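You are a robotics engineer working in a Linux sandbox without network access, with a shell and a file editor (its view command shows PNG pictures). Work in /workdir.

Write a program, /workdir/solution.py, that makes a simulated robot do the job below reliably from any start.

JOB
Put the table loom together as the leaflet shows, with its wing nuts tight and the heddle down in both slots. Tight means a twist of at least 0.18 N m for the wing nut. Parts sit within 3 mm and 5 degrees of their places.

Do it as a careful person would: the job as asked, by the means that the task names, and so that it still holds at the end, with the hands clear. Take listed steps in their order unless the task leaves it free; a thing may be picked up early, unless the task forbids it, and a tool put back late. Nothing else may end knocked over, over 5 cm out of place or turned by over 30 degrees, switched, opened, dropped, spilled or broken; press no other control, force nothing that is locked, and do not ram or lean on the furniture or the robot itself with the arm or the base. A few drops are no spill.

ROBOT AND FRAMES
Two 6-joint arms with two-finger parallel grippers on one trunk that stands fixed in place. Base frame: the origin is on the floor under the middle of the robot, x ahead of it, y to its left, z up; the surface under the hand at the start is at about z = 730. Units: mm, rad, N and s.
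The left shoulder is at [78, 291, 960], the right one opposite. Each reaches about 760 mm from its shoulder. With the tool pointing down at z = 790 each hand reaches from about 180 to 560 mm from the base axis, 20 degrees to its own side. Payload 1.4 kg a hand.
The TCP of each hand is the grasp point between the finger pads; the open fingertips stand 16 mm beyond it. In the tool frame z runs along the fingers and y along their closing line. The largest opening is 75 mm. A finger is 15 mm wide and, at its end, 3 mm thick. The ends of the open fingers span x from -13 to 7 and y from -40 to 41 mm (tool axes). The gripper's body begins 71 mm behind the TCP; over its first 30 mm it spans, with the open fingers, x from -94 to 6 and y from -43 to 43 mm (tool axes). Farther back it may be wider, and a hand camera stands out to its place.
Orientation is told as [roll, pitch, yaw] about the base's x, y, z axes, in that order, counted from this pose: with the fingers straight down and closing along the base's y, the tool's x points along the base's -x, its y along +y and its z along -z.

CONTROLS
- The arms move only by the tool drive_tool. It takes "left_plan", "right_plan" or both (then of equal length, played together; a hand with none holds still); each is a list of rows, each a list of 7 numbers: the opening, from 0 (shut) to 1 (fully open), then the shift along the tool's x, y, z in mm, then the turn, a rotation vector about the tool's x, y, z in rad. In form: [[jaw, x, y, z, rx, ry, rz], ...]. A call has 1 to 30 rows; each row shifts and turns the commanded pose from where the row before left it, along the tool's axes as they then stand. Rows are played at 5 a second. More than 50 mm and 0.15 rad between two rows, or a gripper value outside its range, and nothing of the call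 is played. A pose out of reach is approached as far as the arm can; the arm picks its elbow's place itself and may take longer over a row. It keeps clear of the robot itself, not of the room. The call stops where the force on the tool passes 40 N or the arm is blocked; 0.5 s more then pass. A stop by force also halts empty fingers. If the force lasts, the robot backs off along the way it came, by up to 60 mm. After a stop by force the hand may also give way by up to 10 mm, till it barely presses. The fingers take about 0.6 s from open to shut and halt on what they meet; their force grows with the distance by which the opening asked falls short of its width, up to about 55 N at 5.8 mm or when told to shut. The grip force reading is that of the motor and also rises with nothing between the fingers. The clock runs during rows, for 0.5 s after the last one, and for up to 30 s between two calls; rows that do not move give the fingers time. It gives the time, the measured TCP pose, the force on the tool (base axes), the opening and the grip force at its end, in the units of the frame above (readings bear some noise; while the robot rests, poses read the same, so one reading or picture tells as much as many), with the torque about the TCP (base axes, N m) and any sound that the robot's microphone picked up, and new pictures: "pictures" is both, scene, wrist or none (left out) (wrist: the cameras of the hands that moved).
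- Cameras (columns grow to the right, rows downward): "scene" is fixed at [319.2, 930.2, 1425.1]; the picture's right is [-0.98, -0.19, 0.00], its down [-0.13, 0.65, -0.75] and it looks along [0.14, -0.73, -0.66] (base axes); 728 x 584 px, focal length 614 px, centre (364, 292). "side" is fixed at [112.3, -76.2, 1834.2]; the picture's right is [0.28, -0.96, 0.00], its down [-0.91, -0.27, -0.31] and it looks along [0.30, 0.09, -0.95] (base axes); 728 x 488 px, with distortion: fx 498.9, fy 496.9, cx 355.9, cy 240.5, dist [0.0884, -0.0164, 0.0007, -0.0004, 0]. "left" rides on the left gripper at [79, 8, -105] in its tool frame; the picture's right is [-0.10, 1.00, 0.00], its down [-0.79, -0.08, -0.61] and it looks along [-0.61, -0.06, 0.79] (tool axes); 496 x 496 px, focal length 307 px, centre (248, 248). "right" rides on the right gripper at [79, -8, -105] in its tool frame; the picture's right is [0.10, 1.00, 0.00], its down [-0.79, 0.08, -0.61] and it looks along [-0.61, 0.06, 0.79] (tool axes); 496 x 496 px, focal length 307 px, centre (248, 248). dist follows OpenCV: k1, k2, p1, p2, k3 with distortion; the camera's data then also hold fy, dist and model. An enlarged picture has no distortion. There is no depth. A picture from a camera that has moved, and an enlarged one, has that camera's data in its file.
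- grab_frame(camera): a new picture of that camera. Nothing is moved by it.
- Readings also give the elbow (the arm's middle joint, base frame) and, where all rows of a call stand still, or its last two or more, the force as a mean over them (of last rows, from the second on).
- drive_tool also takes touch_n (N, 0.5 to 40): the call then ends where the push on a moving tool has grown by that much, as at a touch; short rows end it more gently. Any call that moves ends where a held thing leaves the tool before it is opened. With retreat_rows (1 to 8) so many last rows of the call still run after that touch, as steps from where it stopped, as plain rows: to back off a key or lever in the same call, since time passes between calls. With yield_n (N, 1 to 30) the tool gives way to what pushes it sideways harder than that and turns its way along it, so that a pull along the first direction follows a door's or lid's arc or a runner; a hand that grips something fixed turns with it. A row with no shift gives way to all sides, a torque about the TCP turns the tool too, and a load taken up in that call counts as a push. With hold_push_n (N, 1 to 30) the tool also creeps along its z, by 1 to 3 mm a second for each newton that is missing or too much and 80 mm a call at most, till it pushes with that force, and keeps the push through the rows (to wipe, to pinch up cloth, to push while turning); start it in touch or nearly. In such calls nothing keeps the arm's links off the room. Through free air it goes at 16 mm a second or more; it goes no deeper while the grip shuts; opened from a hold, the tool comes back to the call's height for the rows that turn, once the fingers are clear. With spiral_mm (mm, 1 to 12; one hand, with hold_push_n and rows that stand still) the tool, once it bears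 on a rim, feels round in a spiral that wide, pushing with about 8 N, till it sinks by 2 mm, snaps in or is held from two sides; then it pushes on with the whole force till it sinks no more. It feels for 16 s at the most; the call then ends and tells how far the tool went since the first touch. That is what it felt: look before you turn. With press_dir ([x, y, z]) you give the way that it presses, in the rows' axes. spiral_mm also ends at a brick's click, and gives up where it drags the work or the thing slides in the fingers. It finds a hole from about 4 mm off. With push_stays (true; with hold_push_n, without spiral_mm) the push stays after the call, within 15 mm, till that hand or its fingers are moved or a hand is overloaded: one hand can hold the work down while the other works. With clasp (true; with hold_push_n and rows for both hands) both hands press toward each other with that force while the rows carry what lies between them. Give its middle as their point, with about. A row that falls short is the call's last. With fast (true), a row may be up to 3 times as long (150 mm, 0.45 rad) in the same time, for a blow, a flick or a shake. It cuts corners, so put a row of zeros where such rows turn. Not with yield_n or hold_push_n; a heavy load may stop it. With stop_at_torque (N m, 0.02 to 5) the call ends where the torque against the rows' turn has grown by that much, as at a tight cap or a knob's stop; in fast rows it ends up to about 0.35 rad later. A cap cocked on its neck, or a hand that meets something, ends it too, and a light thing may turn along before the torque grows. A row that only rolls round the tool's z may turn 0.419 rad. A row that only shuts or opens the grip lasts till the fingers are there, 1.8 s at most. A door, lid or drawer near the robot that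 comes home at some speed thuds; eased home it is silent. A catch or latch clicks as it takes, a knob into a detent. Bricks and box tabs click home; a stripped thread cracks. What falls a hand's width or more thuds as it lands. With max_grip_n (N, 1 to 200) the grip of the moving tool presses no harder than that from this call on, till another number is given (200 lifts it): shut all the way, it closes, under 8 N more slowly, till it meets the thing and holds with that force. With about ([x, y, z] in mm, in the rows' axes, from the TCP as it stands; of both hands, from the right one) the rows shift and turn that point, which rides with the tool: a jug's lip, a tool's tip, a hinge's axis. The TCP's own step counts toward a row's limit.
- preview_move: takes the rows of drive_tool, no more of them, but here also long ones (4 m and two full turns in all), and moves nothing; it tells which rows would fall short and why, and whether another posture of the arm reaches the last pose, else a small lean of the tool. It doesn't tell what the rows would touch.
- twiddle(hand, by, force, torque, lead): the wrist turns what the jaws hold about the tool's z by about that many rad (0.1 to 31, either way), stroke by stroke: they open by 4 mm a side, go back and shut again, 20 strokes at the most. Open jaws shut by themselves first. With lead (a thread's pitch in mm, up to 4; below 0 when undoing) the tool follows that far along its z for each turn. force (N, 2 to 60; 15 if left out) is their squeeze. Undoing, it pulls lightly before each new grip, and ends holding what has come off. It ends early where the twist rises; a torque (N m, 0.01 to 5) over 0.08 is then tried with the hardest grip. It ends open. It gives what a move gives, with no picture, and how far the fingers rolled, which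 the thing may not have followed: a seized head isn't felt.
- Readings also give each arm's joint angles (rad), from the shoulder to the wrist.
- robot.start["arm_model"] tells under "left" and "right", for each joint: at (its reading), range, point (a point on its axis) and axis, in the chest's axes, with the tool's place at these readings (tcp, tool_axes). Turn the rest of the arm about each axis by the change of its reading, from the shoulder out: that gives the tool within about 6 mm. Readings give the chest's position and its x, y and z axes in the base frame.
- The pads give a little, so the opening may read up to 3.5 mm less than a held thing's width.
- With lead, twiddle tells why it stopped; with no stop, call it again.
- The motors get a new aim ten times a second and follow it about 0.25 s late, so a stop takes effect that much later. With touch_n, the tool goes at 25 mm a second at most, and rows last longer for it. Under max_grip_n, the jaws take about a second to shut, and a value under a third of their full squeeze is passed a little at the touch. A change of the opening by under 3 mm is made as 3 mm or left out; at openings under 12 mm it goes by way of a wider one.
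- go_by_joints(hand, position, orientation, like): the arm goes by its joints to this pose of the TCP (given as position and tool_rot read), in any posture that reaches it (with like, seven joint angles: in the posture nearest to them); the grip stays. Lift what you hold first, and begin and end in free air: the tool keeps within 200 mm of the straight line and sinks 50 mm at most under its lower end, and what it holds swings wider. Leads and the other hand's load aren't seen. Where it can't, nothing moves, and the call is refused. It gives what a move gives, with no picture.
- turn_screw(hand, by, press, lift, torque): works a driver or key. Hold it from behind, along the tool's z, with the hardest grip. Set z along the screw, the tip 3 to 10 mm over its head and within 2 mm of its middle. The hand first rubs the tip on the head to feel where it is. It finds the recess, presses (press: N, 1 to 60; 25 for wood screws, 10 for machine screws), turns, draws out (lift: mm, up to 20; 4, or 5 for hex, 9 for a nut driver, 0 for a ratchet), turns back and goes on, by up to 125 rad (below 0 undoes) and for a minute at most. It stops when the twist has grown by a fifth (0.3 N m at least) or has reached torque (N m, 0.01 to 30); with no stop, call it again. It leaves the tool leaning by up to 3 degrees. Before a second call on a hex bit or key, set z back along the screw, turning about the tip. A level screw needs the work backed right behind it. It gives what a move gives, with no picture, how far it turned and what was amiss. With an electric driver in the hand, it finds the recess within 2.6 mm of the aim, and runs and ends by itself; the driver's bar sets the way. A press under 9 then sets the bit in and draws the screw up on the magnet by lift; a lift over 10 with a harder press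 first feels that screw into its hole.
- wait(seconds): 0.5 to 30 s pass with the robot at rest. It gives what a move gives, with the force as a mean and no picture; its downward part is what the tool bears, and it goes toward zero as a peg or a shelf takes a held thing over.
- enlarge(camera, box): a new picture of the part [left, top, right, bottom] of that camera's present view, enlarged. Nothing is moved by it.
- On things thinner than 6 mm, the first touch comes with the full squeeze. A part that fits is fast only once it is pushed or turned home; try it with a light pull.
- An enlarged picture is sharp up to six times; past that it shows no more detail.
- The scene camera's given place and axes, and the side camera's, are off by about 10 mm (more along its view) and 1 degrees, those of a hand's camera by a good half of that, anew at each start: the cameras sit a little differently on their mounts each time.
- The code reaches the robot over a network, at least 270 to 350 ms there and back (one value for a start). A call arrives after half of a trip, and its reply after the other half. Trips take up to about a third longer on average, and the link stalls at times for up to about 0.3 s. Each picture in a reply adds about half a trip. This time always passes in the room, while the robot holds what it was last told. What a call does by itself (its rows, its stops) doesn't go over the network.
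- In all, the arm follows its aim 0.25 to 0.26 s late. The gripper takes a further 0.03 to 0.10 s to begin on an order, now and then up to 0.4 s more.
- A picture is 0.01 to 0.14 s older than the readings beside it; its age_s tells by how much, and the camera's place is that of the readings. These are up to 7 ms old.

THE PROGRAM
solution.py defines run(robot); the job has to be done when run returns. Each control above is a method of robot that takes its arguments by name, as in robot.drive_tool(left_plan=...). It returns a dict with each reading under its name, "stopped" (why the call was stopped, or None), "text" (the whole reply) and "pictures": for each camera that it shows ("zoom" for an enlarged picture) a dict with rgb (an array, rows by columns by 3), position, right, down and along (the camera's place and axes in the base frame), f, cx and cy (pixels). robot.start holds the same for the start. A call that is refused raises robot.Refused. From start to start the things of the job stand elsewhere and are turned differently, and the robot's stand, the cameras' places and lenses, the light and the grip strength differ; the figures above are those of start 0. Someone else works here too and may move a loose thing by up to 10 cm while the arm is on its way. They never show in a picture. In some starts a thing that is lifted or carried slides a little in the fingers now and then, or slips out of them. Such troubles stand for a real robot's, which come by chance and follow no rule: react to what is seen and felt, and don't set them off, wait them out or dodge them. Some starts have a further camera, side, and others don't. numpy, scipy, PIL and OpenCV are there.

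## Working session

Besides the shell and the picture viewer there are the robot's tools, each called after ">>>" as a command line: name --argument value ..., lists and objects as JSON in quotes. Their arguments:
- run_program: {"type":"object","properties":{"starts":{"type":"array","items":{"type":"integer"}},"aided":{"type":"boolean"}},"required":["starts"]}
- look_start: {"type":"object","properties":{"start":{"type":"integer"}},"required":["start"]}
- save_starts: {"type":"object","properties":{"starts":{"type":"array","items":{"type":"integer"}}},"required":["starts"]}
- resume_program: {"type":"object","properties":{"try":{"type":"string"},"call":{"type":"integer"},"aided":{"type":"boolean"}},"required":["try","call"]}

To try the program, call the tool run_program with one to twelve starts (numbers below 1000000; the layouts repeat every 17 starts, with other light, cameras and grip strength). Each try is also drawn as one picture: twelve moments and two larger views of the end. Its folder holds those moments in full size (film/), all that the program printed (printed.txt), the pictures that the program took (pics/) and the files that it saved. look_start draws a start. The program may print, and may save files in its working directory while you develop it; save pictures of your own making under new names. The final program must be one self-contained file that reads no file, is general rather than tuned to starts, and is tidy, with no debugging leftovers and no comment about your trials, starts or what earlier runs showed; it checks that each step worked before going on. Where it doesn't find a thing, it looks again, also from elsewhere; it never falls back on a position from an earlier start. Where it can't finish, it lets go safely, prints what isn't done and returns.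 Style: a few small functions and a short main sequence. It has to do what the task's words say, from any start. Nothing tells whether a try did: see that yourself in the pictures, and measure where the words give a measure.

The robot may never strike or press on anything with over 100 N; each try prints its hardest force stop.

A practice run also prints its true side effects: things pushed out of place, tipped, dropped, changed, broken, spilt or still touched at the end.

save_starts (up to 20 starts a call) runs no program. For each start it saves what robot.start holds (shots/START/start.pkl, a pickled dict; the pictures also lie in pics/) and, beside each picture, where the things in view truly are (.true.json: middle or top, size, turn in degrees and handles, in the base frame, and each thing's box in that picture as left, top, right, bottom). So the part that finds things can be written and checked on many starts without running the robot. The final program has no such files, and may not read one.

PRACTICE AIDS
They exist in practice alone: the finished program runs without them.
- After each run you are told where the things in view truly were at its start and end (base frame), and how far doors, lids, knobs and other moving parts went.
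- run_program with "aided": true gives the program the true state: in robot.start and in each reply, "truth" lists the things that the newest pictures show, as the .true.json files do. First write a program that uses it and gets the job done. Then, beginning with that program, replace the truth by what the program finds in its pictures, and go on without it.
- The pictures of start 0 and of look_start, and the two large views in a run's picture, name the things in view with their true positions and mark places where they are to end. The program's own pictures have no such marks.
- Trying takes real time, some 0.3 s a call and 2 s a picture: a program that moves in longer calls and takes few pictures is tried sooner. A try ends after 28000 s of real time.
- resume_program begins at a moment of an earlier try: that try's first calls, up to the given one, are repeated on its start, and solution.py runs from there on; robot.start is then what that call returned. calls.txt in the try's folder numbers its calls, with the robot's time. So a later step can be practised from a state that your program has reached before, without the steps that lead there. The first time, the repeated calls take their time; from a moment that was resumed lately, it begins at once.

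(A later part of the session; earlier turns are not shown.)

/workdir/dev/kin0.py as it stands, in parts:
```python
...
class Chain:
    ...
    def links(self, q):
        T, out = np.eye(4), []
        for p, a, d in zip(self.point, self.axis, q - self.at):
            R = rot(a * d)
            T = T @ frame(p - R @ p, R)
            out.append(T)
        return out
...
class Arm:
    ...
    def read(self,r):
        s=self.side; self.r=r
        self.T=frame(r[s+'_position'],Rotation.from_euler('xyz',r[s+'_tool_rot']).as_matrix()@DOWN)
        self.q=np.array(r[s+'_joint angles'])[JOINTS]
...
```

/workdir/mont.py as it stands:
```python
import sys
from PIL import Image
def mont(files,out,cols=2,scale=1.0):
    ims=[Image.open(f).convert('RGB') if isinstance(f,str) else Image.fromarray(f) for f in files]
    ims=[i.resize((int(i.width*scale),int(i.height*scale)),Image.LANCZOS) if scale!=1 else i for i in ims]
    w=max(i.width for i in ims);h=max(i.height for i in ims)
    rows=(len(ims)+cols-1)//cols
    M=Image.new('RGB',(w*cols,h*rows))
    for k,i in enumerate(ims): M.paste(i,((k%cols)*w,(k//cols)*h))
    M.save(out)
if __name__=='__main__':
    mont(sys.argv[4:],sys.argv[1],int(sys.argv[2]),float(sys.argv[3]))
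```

```bash
mkdir -p /workdir/src && cd /workdir/src && cat > a_base.py <<'E'
"""Puts the table loom together.

Both hand cameras find the parts by colour and measure them by fitting their outlines.
Views of the bed calibrate the arms. Each part is then picked, lined up by sight, put
in its place and checked. Units: mm, rad, N. A pose is a 4 x 4 matrix in the base frame.
"""
from itertools import product

import cv2
import numpy as np
from scipy.optimize import least_squares
from scipy.spatial import ConvexHull
from scipy.spatial.transform import Rotation

TABLE = 730.0
PI = np.pi
DOWN = np.diag([-1.0, 1.0, -1.0])


class Trouble(Exception):
    """A step did not work out."""


# ---------------------------------------------------------------- poses

def rot(v):
    return cv2.Rodrigues(np.asarray(v, float))[0]


def rotvec(T):
    return Rotation.from_matrix(T[:3, :3]).as_rotvec()


def frame(p=(0, 0, 0), R=np.eye(3)):
    T = np.eye(4)
    T[:3, :3], T[:3, 3] = R, p
    return T


def shift(x=0.0, y=0.0, z=0.0, yaw=0.0):
    return frame((x, y, z), rot((0, 0, yaw)))


def inv(T):
    return frame(-T[:3, :3].T @ T[:3, 3], T[:3, :3].T)


def apply(T, p):
    return np.asarray(p, float) @ T[:3, :3].T + T[:3, 3]


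def twist(d):
    return frame(d[:3], rot(d[3:]))


def untwist(T):
    return np.r_[T[:3, 3], rotvec(T)]


def wrap(angle, period=2 * PI):
    return (angle + period / 2) % period - period / 2


def yaw_of(T):
    return np.arctan2(T[1, 0], T[0, 0])


def norm(v):
    return np.linalg.norm(v, axis=-1)


def tool_pose(p, yaw, tilt=0.0):
    """Fingers down, the camera looking toward yaw; tilt swings the fingers that way too."""
    return frame(p, rot((0, 0, yaw)) @ rot((0, -tilt, 0)) @ DOWN)


def camera_pose(picture):
    axes = np.array([picture["right"], picture["down"], picture["along"]]).T
    return frame(picture["position"], Rotation.from_matrix(axes).as_matrix())


def between(A, B, t):
    return frame(A[:3, 3] + t * (B[:3, 3] - A[:3, 3]), A[:3, :3] @ rot(t * rotvec(inv(A) @ B)))


E
cat > d_chain.py <<'E'
# ---------------------------------------------------------------- arms

class Chain:
    """An arm's kinematics: base yaw, three pitch joints, wrist yaw and roll."""
    JOINTS = [0, 1, 3, 4, 5, 6]
    AXES = np.eye(3)[[2, 1, 1, 1, 0, 2]]
    ZERO = np.array([0, 0, 0, 0, PI / 2, 0])

    def __init__(self, start, side):
        model = start["arm_model"][side]
        chest = frame(start["chest position"], np.array(start["chest axes"]).T)
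        self.low, self.high = np.array(model["range"])[self.JOINTS].T
        self.links, T = [], np.eye(4)
        angles = np.array(model["at"])[self.JOINTS] - self.ZERO
        used = [(1, 1, 1), (1, 0, 1), (0, 0, 1), (1, 0, 1), (0, 0, 1), (0, 0, 0)]
        for point, axis, angle, mask in zip(np.array(model["point"])[self.JOINTS], self.AXES, angles, used):
            self.links.append(apply(inv(T), point) * mask)
            T = T @ frame(self.links[-1], rot(axis * angle))
        self.tool = frame(apply(inv(T), model["tcp"]))
        self.chest, self.foot = chest, apply(chest, self.links[0])

    def frames(self, q):
        out = [self.chest]
        for link, axis, angle in zip(self.links, self.AXES, q - self.ZERO):
            out.append(out[-1] @ frame(link, rot(axis * angle)))
        return out[1:]

    def fk(self, q):
        return self.frames(q)[-1] @ self.tool

    def ik(self, X):
        """Joint angles for a pose; beyond the reach the elbow comes out straight."""
        W = inv(self.chest) @ X @ inv(self.tool)
        x, y, z = W[:3, 3] - self.links[0]
        base = np.arctan2(y, x)
        R = rot((0, 0, -base)) @ W[:3, :3]
        pitch = np.arctan2(R[0, 2], R[2, 2]) % (2 * PI)
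        r = np.hypot(x, y) - self.links[1][0] - self.links[4][2] * np.sin(pitch)
        z -= self.links[1][2] + self.links[4][2] * np.cos(pitch)
        upper, fore = norm(self.links[2]), norm(self.links[3])
        bend = np.arccos(np.clip((r * r + z * z - upper ** 2 - fore ** 2) / (2 * upper * fore), -1, 1))
        shoulder = np.arctan2(r, z) - np.arctan2(fore * np.sin(bend), upper + fore * np.cos(bend))
        elbow = bend + self.straight()
        return np.array([base, shoulder, elbow, pitch - shoulder - elbow,
                         PI / 2 - np.arcsin(R[1, 2]), np.arctan2(R[1, 0], R[1, 1])])

    def straight(self):
        return np.arctan2(-self.links[3][0], self.links[3][2])

    def slack(self, q):
        """How far the joints are from their limits and the elbow from straight."""
        return min((q - self.low).min(), (self.high - q).min(), (q[2] - self.straight() - 0.2) / 2)

    def levers(self, q):
        """The lever of the hand's weight about each joint, in units of 100 mm."""
        frames = self.frames(q)
        centre = apply(frames[-1], self.tool[:3, 3] * (0, 0, 0.4))
        arms = [(F[:3, :3] @ axis, centre - F[:3, 3]) for F, axis in zip(frames, self.AXES)]
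        return np.array([a[1] * d[0] - a[0] * d[1] for a, d in arms]) / 100


E
cd .. && cat src/a_base.py src/d_chain.py > tmp/x.py && python3 - <<'E'
exec(open('tmp/x.py').read())
import pickle,time
np.set_printoptions(precision=3,suppress=True,linewidth=200)
D=pickle.load(open('runs/005_start7/log.pkl','rb'))
for side in('left','right'):
    ch=Chain(D['start'],side); print(ch.links,ch.tool[:3,3])
    E=[];Q=[];B=[]
    for l in D['log']:
        if l['side']==side:
            E.append(untwist(inv(l['T'])@ch.fk(l['q']))); q=ch.ik(l['T']); Q.append(q-l['q']); B.append(untwist(inv(l['T'])@ch.fk(q)))
    print(np.abs(E).max(0),np.abs(Q).max(0),np.abs(B).max(0),ch.levers(q))
t=time.time()
for i in range(1000): ch.ik(l['T'])
print(time.time()-t)
E
```

```text
[array([ 60. , 300. , -40.9]), array([ 1.984, -0.   , 40.9  ]), array([ -0.   ,  -0.   , 250.472]), array([-46.179,  -0.   , -33.26 ]), array([-0.   , -0.   , 73.911]), array([ 0., -0.,  0.])] [-177.894 -244.774  168.751]
[468.847 423.19  273.001   0.73    0.003   3.053] [3.388 0.962 3.457 3.675 0.684 4.655] [111.902 338.028 111.223   0.      0.      0.   ] [ 0.     2.05   0.763  0.225 -0.078 -0.   ]
[array([  60. , -300. ,  -40.9]), array([20.041,  0.   , 40.9  ]), array([ -0.   ,   0.   , 263.955]), array([-60.04 ,   0.   , 245.008]), array([-0.   , -0.   , 74.004]), array([0., 0., 0.])] [ 44.06   -0.025 166.361]
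[0.536 0.55  0.903 0.002 0.002 0.003] [0.001 0.002 0.004 0.002 0.002 0.002] [0. 0. 0. 0. 0. 0.] [ 0.     3.979  2.478 -0.04  -0.053  0.   ]
0.05049324035644531
```

```bash
cd /workdir && python3 - <<'E'
import pickle
for s in (0,7):
    st=pickle.load(open(f'shots/{s}/start.pkl','rb'))
    print(st['arm_model']['left'])
E
```

```text
{'at': [0.46618, 0.13509, 0.0, 1.66051, 1.34094, 1.5804, 0.46147], 'range': [[-2.58309, 3.01942], [-1.53589, 2.05949], [0.0, 0.0], [0.03491, 3.05433], [-1.53589, 1.53589], [0.03491, 3.10669], [-2.05949, 2.05949]], 'point': [[60.0, 300.0, -40.9], [77.9, 291.0, 0.0], [77.9, 291.0, 0.0], [109.6, 275.0, 261.6], [334.9, 161.6, 265.4], [370.6, 143.7, 191.6], [335.6, 161.7, 156.1]], 'axis': [[0.0, 0.0, -1.0], [0.4495, 0.8933, 0.0], [0.0, 0.0, 0.0], [0.4495, 0.8933, 0.0], [0.4495, 0.8933, 0.0], [0.8933, -0.4495, 0.005], [-0.0088, -0.0063, 0.9999]], 'slides': [False, False, False, False, False, False, False], 'tcp': [292.7, 162.8, 24.8], 'tool_axes': [[-1.0, 0.0048, -0.0087], [0.0047, 1.0, 0.0064], [0.0088, 0.0063, -0.9999]]}
{'at': [0.73548, 0.2412, 0.0, 1.42646, 1.47096, 1.57795, 0.73478], 'range': [[-2.58309, 3.01942], [-1.53589, 2.05949], [0.0, 0.0], [0.03491, 3.05433], [-1.53589, 1.53589], [0.03491, 3.10669], [-2.05949, 2.05949]], 'point': [[60.0, 300.0, -40.9], [74.8, 286.6, 0.0], [74.8, 286.6, 0.0], [121.6, 244.2, 256.4], [306.7, 76.8, 292.4], [336.2, 50.1, 218.5], [307.1, 76.8, 183.1]], 'axis': [[0.0, 0.0, -1.0], [0.6709, 0.7416, 0.0], [0.0, 0.0, 0.0], [0.6709, 0.7416, 0.0], [0.6709, 0.7416, 0.0], [0.7416, -0.6709, 0.0028], [-0.0069, -0.0034, 1.0]], 'slides': [False, False, False, False, False, False, False], 'tcp': [264.0, 77.2, 51.8], 'tool_axes': [[-1.0, 0.0007, -0.0069], [0.0006, 1.0, 0.0034], [0.0069, 0.0034, -1.0]]}
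```

```bash
cd /workdir/src && python3 - <<'E'
s=open('d_chain.py').read()
s=s.replace('''        angles = np.array(model["at"])[self.JOINTS] - self.ZERO
''','''        sense = model["axis"][0][2]
        angles = (np.array(model["at"])[self.JOINTS] - self.ZERO) * (sense, 1, 1, 1, sense, sense)
''')
open('d_chain.py','w').write(s)
E
cat > e_arm.py <<'E'
class Arm:
    """An arm with its camera. Poses are true ones: the calibrated errors are allowed for."""
    FRICTION = np.array([4, 12, 8, 6, 8, 7]) * 0.7e-3
    SPREAD = np.r_[[0.04] * 6, 0, 0.004, 0.004, 0.006, 0.006, 0, 3, 3, 5, [0.007] * 3]

    def __init__(self, robot, side):
        self.robot, self.side, self.chain = robot, side, Chain(robot.start, side)
        self.errors = np.zeros(18)  # joint offsets, joint flex, camera mount
        self.jaw, self.lead = 1.0, np.zeros(6)
        self.read(robot.start)
        self.lens = inv(self.chain.fk(self.q)) @ camera_pose(robot.start["pictures"][side])
        self.anchor()

    def read(self, reply):
        R = Rotation.from_euler("xyz", reply[self.side + "_tool_rot"]).as_matrix() @ DOWN
        self.q = self.chain.ik(frame(reply[self.side + "_position"], R))
        self.reply, self.gap = reply, reply[self.side + "_finger_gap"]

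    def anchor(self):
        """Takes the present reading as the goal."""
        self.goal, self.bias = self.q, np.zeros(6)
        self.command = self.chain.fk(self.q + self.lead)

    def slip(self, q):
        return self.errors[:6] + self.errors[6:12] * self.chain.levers(q)

    def pose(self, q=None):
        q = self.q if q is None else q
        return self.chain.fk(q + self.slip(q))

    def mount(self):
        return self.lens @ twist(self.errors[12:])

    def joints(self, X):
        q = self.chain.ik(X)
        return q - self.slip(q)

    def slack(self, X):
        q = self.chain.ik(X)
        return min(self.chain.slack(q - self.errors[:6]), q[2] - self.chain.straight() - 0.1)

    def row(self, q):
        moving = np.abs(q - self.goal) > 4e-4
        self.lead = np.where(moving, np.sign(q - self.goal) * self.FRICTION, self.lead)
        last, self.command, self.goal = self.command, self.chain.fk(q + self.lead + self.bias), q
        return [float(v) for v in (self.jaw, *untwist(inv(last) @ self.command))]

    def follow(self, path, step=34.0, rest=0, **options):
        """Drives through joint goals, leading each joint by its friction. True if not stopped."""
        rows = []
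        for q in path:
            start, change = self.goal, q - self.goal
            sweep = abs(change[0]) * 0.3 + norm(self.chain.fk(q)[:3, 3] - self.chain.fk(start)[:3, 3]) / 1000
            turn = max(np.abs(change).max(), norm(rotvec(inv(self.chain.fk(start)) @ self.chain.fk(q))))
            count = int(max(1000 * sweep / step, turn / 0.105)) + 1
            rows += [self.row(start + change * (i + 1) / count) for i in range(count)]
        rows += [self.row(self.goal) for _ in range(rest)]
        for i in range(0, len(rows), 30):
            self.read(self.robot.drive_tool(**{self.side + "_plan": rows[i:i + 30]}, **options))
            if self.reply["stopped"]:
                self.anchor()
                return False
        return True

    def straight(self, start, end, step=10.0):
        count = int(max(norm(end[:3, 3] - start[:3, 3]) / step, norm(rotvec(inv(start) @ end)) / 0.1)) + 1
        return [self.joints(between(start, end, (i + 1) / count)) for i in range(count)]

    def move(self, X, step=10.0, **options):
        """Goes to a pose along a straight line, step mm in a row."""
        return self.follow(self.straight(self.pose(self.goal), X, step), **options)

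    def miss(self):
        """Shift and turn from where the tool is to its goal, in the base axes."""
        here, goal = self.pose(), self.pose(self.goal)
        return np.r_[goal[:3, 3] - here[:3, 3], rotvec(goal @ inv(here))]

    def settle(self, within=0.7, tries=5):
        """Works off what sag and friction leave between goal and reading."""
        for _ in range(tries):
            if norm(self.miss() * (1, 1, 0.5, 40, 40, 100)) < within:
                return
            goal, self.goal = self.goal, self.q
            self.bias = self.bias + 0.8 * (goal - self.q)
            self.read(self.robot.drive_tool(**{self.side + "_plan": [self.row(goal), self.row(goal)]}))

    def grip(self, width, force=200):
        self.jaw = float(np.clip(width / 75, 0, 1))
        self.follow([], rest=5, max_grip_n=force)

    def snap(self, box=None):
        if box is None:
            picture = self.robot.grab_frame(camera=self.side)["pictures"][self.side]
        else:
            picture = self.robot.enlarge(camera=self.side, box=[int(v) for v in box])["pictures"]["zoom"]
        self.q = self.chain.ik(camera_pose(picture) @ inv(self.lens))
        return picture


E
cat > ../dev/t4.py <<'E'
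import pickle
def truth(r):
    t=r['truth']; return t['things'] if isinstance(t,dict) else t
def run(robot):
    arms=[Arm(robot,'left'),Arm(robot,'right')]; log=[]
    def at(a,r,az,z,tilt):
        az=az*(1 if a.side=='left' else -1)
        return tool_pose([*(a.chain.foot[:2]+r*np.array([np.cos(az),np.sin(az)])),z],az,tilt)
    for a in arms:
        a.follow([a.joints(at(a,190,0.7,1000,0))])
    for a in arms:
        for v in [(190,0.6,1000,0),(340,0.55,1050,.25),(360,-0.05,1050,.25),(190,-0.15,1000,0),(190,-0.85,1000,0),(360,-0.6,1050,.25)]:
            a.follow([a.joints(at(a,*v))],rest=1)
            p=a.snap(); log.append(dict(side=a.side,q=a.q,pic=p,gap=a.gap))
        a.follow([a.joints(at(a,190,0.7,1000,0))])
    st={k:v for k,v in robot.start.items()}
    pickle.dump(dict(start=st,log=log),open('log.pkl','wb'))
E
cat a_base.py d_chain.py e_arm.py ../dev/t4.py > ../solution.py
```

```text
(no output)
```

>>> run_program --starts '[13]' --aided true

```text
start 13: the program ran to its end; ended at 56 s after 28 calls; force stops 0; side effects: none; picture: runs/009_start13/film.png
truly, at the start (base frame, mm): loom bed middle [522.0, 100.0, 770.0], turned -93.0 degrees; frame riser middle [492.0, -408.0, 737.0], turned 33.0 degrees; frame riser middle [452.0, -360.0, 737.0], turned -83.0 degrees; frame riser middle [373.0, 74.0, 737.0], turned -139.0 degrees; frame riser middle [794.0, -228.0, 737.0], turned 78.0 degrees; side rail middle [518.0, 391.0, 746.0], turned -87.0 degrees; side rail middle [613.0, 474.0, 746.0], turned -98.0 degrees; warp beam middle [558.0, 273.0, 741.0], turned -4.0 degrees; warp beam middle [531.0, 337.0, 741.0], turned -2.0 degrees; heddle block middle [489.0, -256.0, 751.0], turned 114.0 degrees; heddle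 block middle [504.0, -141.0, 751.0], turned -72.0 degrees; rigid heddle middle [689.0, 73.0, 772.0], turned -91.0 degrees; wound shuttle middle [644.0, -217.0, 739.0], turned -77.0 degrees; wing nut middle [371.0, -29.0, 739.0], turned -86.0 degrees; wing nut middle [442.0, -91.0, 739.0], turned 131.0 degrees; wing nut middle [418.0, -293.0, 739.0], turned -80.0 degrees
truly, at the end (base frame, mm): loom bed middle [522.0, 100.0, 770.0], turned -93.0 degrees; frame riser middle [492.0, -408.0, 737.0], turned 33.0 degrees; frame riser middle [452.0, -360.0, 737.0], turned -83.0 degrees; frame riser middle [373.0, 74.0, 737.0], turned -139.0 degrees; frame riser middle [794.0, -228.0, 737.0], turned 78.0 degrees; side rail middle [518.0, 391.0, 746.0], turned -87.0 degrees; side rail middle [613.0, 474.0, 746.0], turned -98.0 degrees; warp beam middle [558.0, 273.0, 741.0], turned -4.0 degrees; warp beam middle [531.0, 337.0, 741.0], turned -2.0 degrees; heddle block middle [489.0, -256.0, 751.0], turned 114.0 degrees; heddle block middle [504.0, -141.0, 751.0], turned -72.0 degrees; rigid heddle middle [689.0, 73.0, 772.0], turned -91.0 degrees; wound shuttle middle [644.0, -217.0, 739.0], turned -77.0 degrees; wing nut middle [371.0, -29.0, 739.0], turned -86.0 degrees; wing nut middle [442.0, -91.0, 739.0], turned 131.0 degrees; wing nut middle [418.0, -293.0, 739.0], turned -80.0 degrees
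```

```bash
cd /workdir && python3 mont.py tmp/a.png 4 0.75 $(ls runs/009_start13/pics/0[0-9][0-9]_{left,right}.png | grep -v 000_)
```

```text
(no output)
```

View /workdir/tmp/a.png

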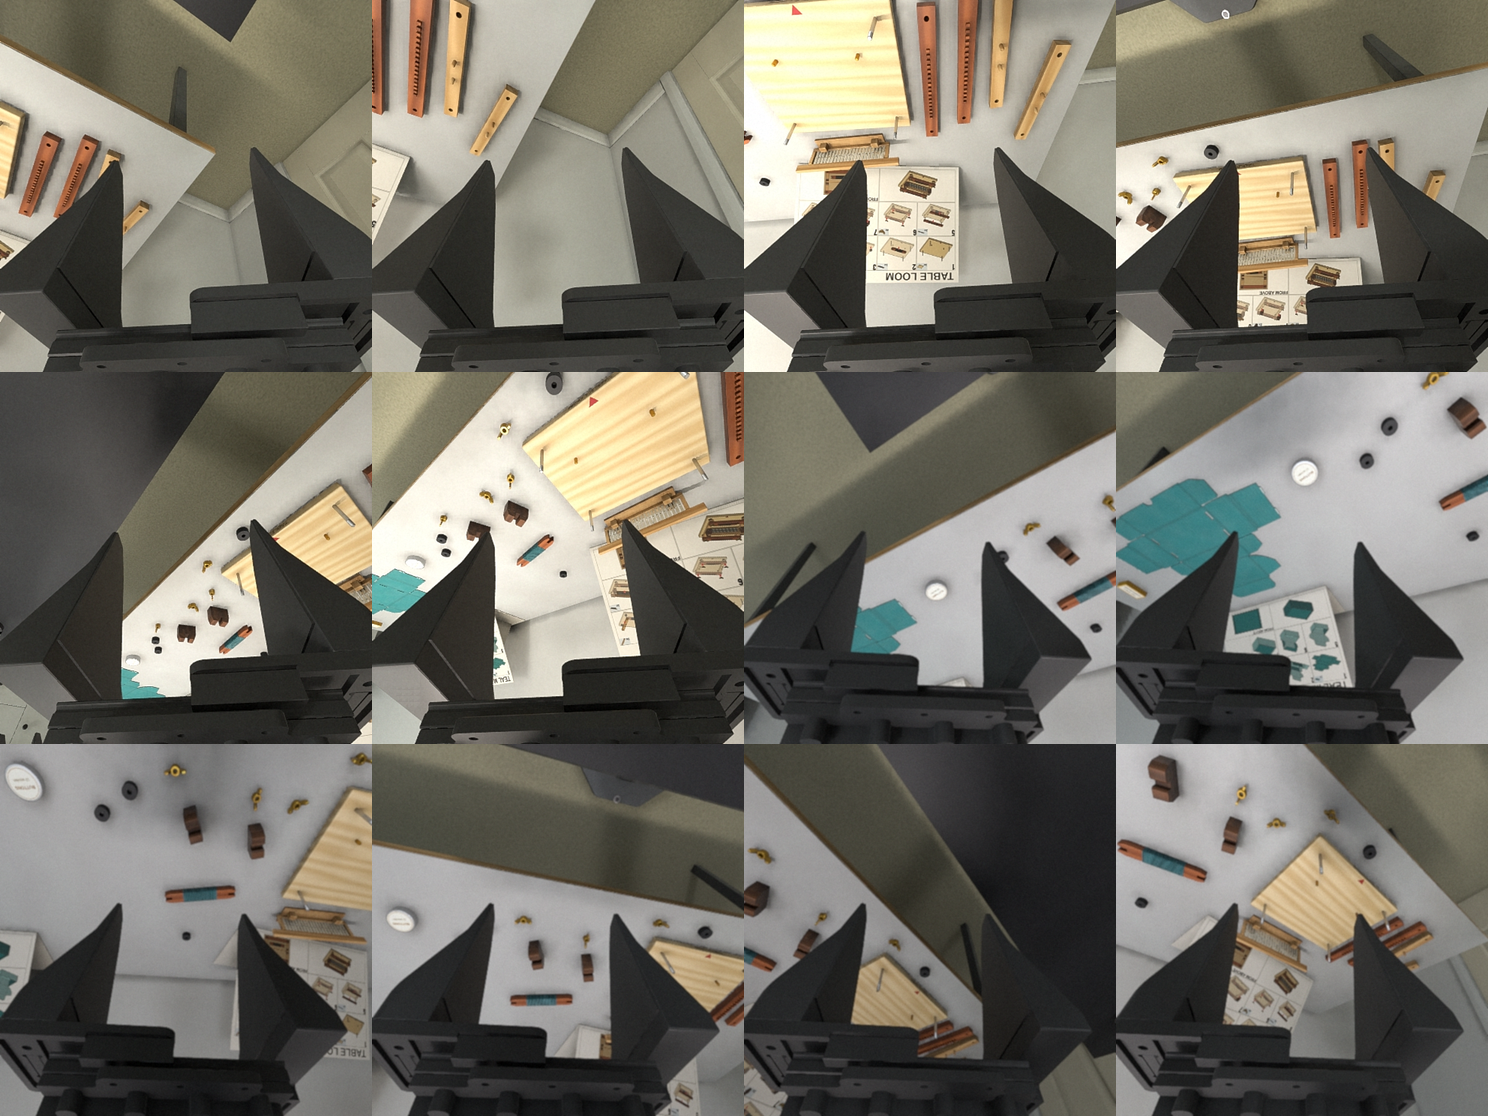

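```bash
cd /workdir/src && cat > ../dev/t4.py <<'E'
import pickle
def truth(r):
    t=r['truth']; return t['things'] if isinstance(t,dict) else t
def view_pose(arm, target, distance, roll=0.0, lean=0.0):
    out = target - arm.chain.foot
    azimuth = np.arctan2(out[1], out[0])
    for more in np.arange(0, 1.0, 0.1):
        R = rot((0, 0, azimuth)) @ rot((0, -lean - more, 0)) @ rot((0, 0, roll)) @ DOWN
        X = frame(target - R @ (arm.lens[:3, 3] + distance * np.array([-0.34, 0, 0.94])), R)
        if arm.slack(X) > 0.08 and X[2,3]>TABLE+130:
            return X
def run(robot):
    arms=[Arm(robot,'left'),Arm(robot,'right')]; log=[]
    def home(a):
        s=1 if a.side=='left' else -1
        a.follow([a.joints(tool_pose((200,s*430,1000),s*0.6))])
    for a in arms: home(a)
    bed=[t for t in truth(robot.start) if t['name']=='loom bed'][0]
    for a in arms:
        s=1 if a.side=='left' else -1; o=50
        for x,y,z,t in [(215,400,1000,0),(370,400,1020,.1),(430,370,1060,.45),(430,130,1060,.45),(360,130,1020,.1),(215,130,1000,0)]:
            X=tool_pose((x,s*y+o,z),0,t)
            if a.slack(X)<0.02: print('slack',a.side,x,y,a.slack(X))
            a.follow([a.joints(X)],rest=1)
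            p=a.snap(); log.append(dict(side=a.side,q=a.q,pic=p,gap=a.gap,kind='survey'))
        for d,roll,lean in [(330,0,0),(290,1.3,0),(220,0.6,-0.2),(300,0,0.5),(360,-0.6,0.2),(290,-1.3,0)]:
            X=view_pose(a,np.array([*bed['centre'][:2],748.]),d,roll,lean)
            if X is None: print('none',a.side,d,roll); continue
            a.follow([a.joints(X)],rest=1)
            p=a.snap(); log.append(dict(side=a.side,q=a.q,pic=p,gap=a.gap,kind='calib'))
        p=a.snap([108,150,388,430]); log.append(dict(side=a.side,q=a.q,pic=p,gap=a.gap,kind='fingers'))
        home(a)
    st={k:v for k,v in robot.start.items()}
    pickle.dump(dict(start=st,log=log),open('log.pkl','wb'))
E
cat a_base.py d_chain.py e_arm.py ../dev/t4.py > ../solution.py
```

```text
(no output)
```

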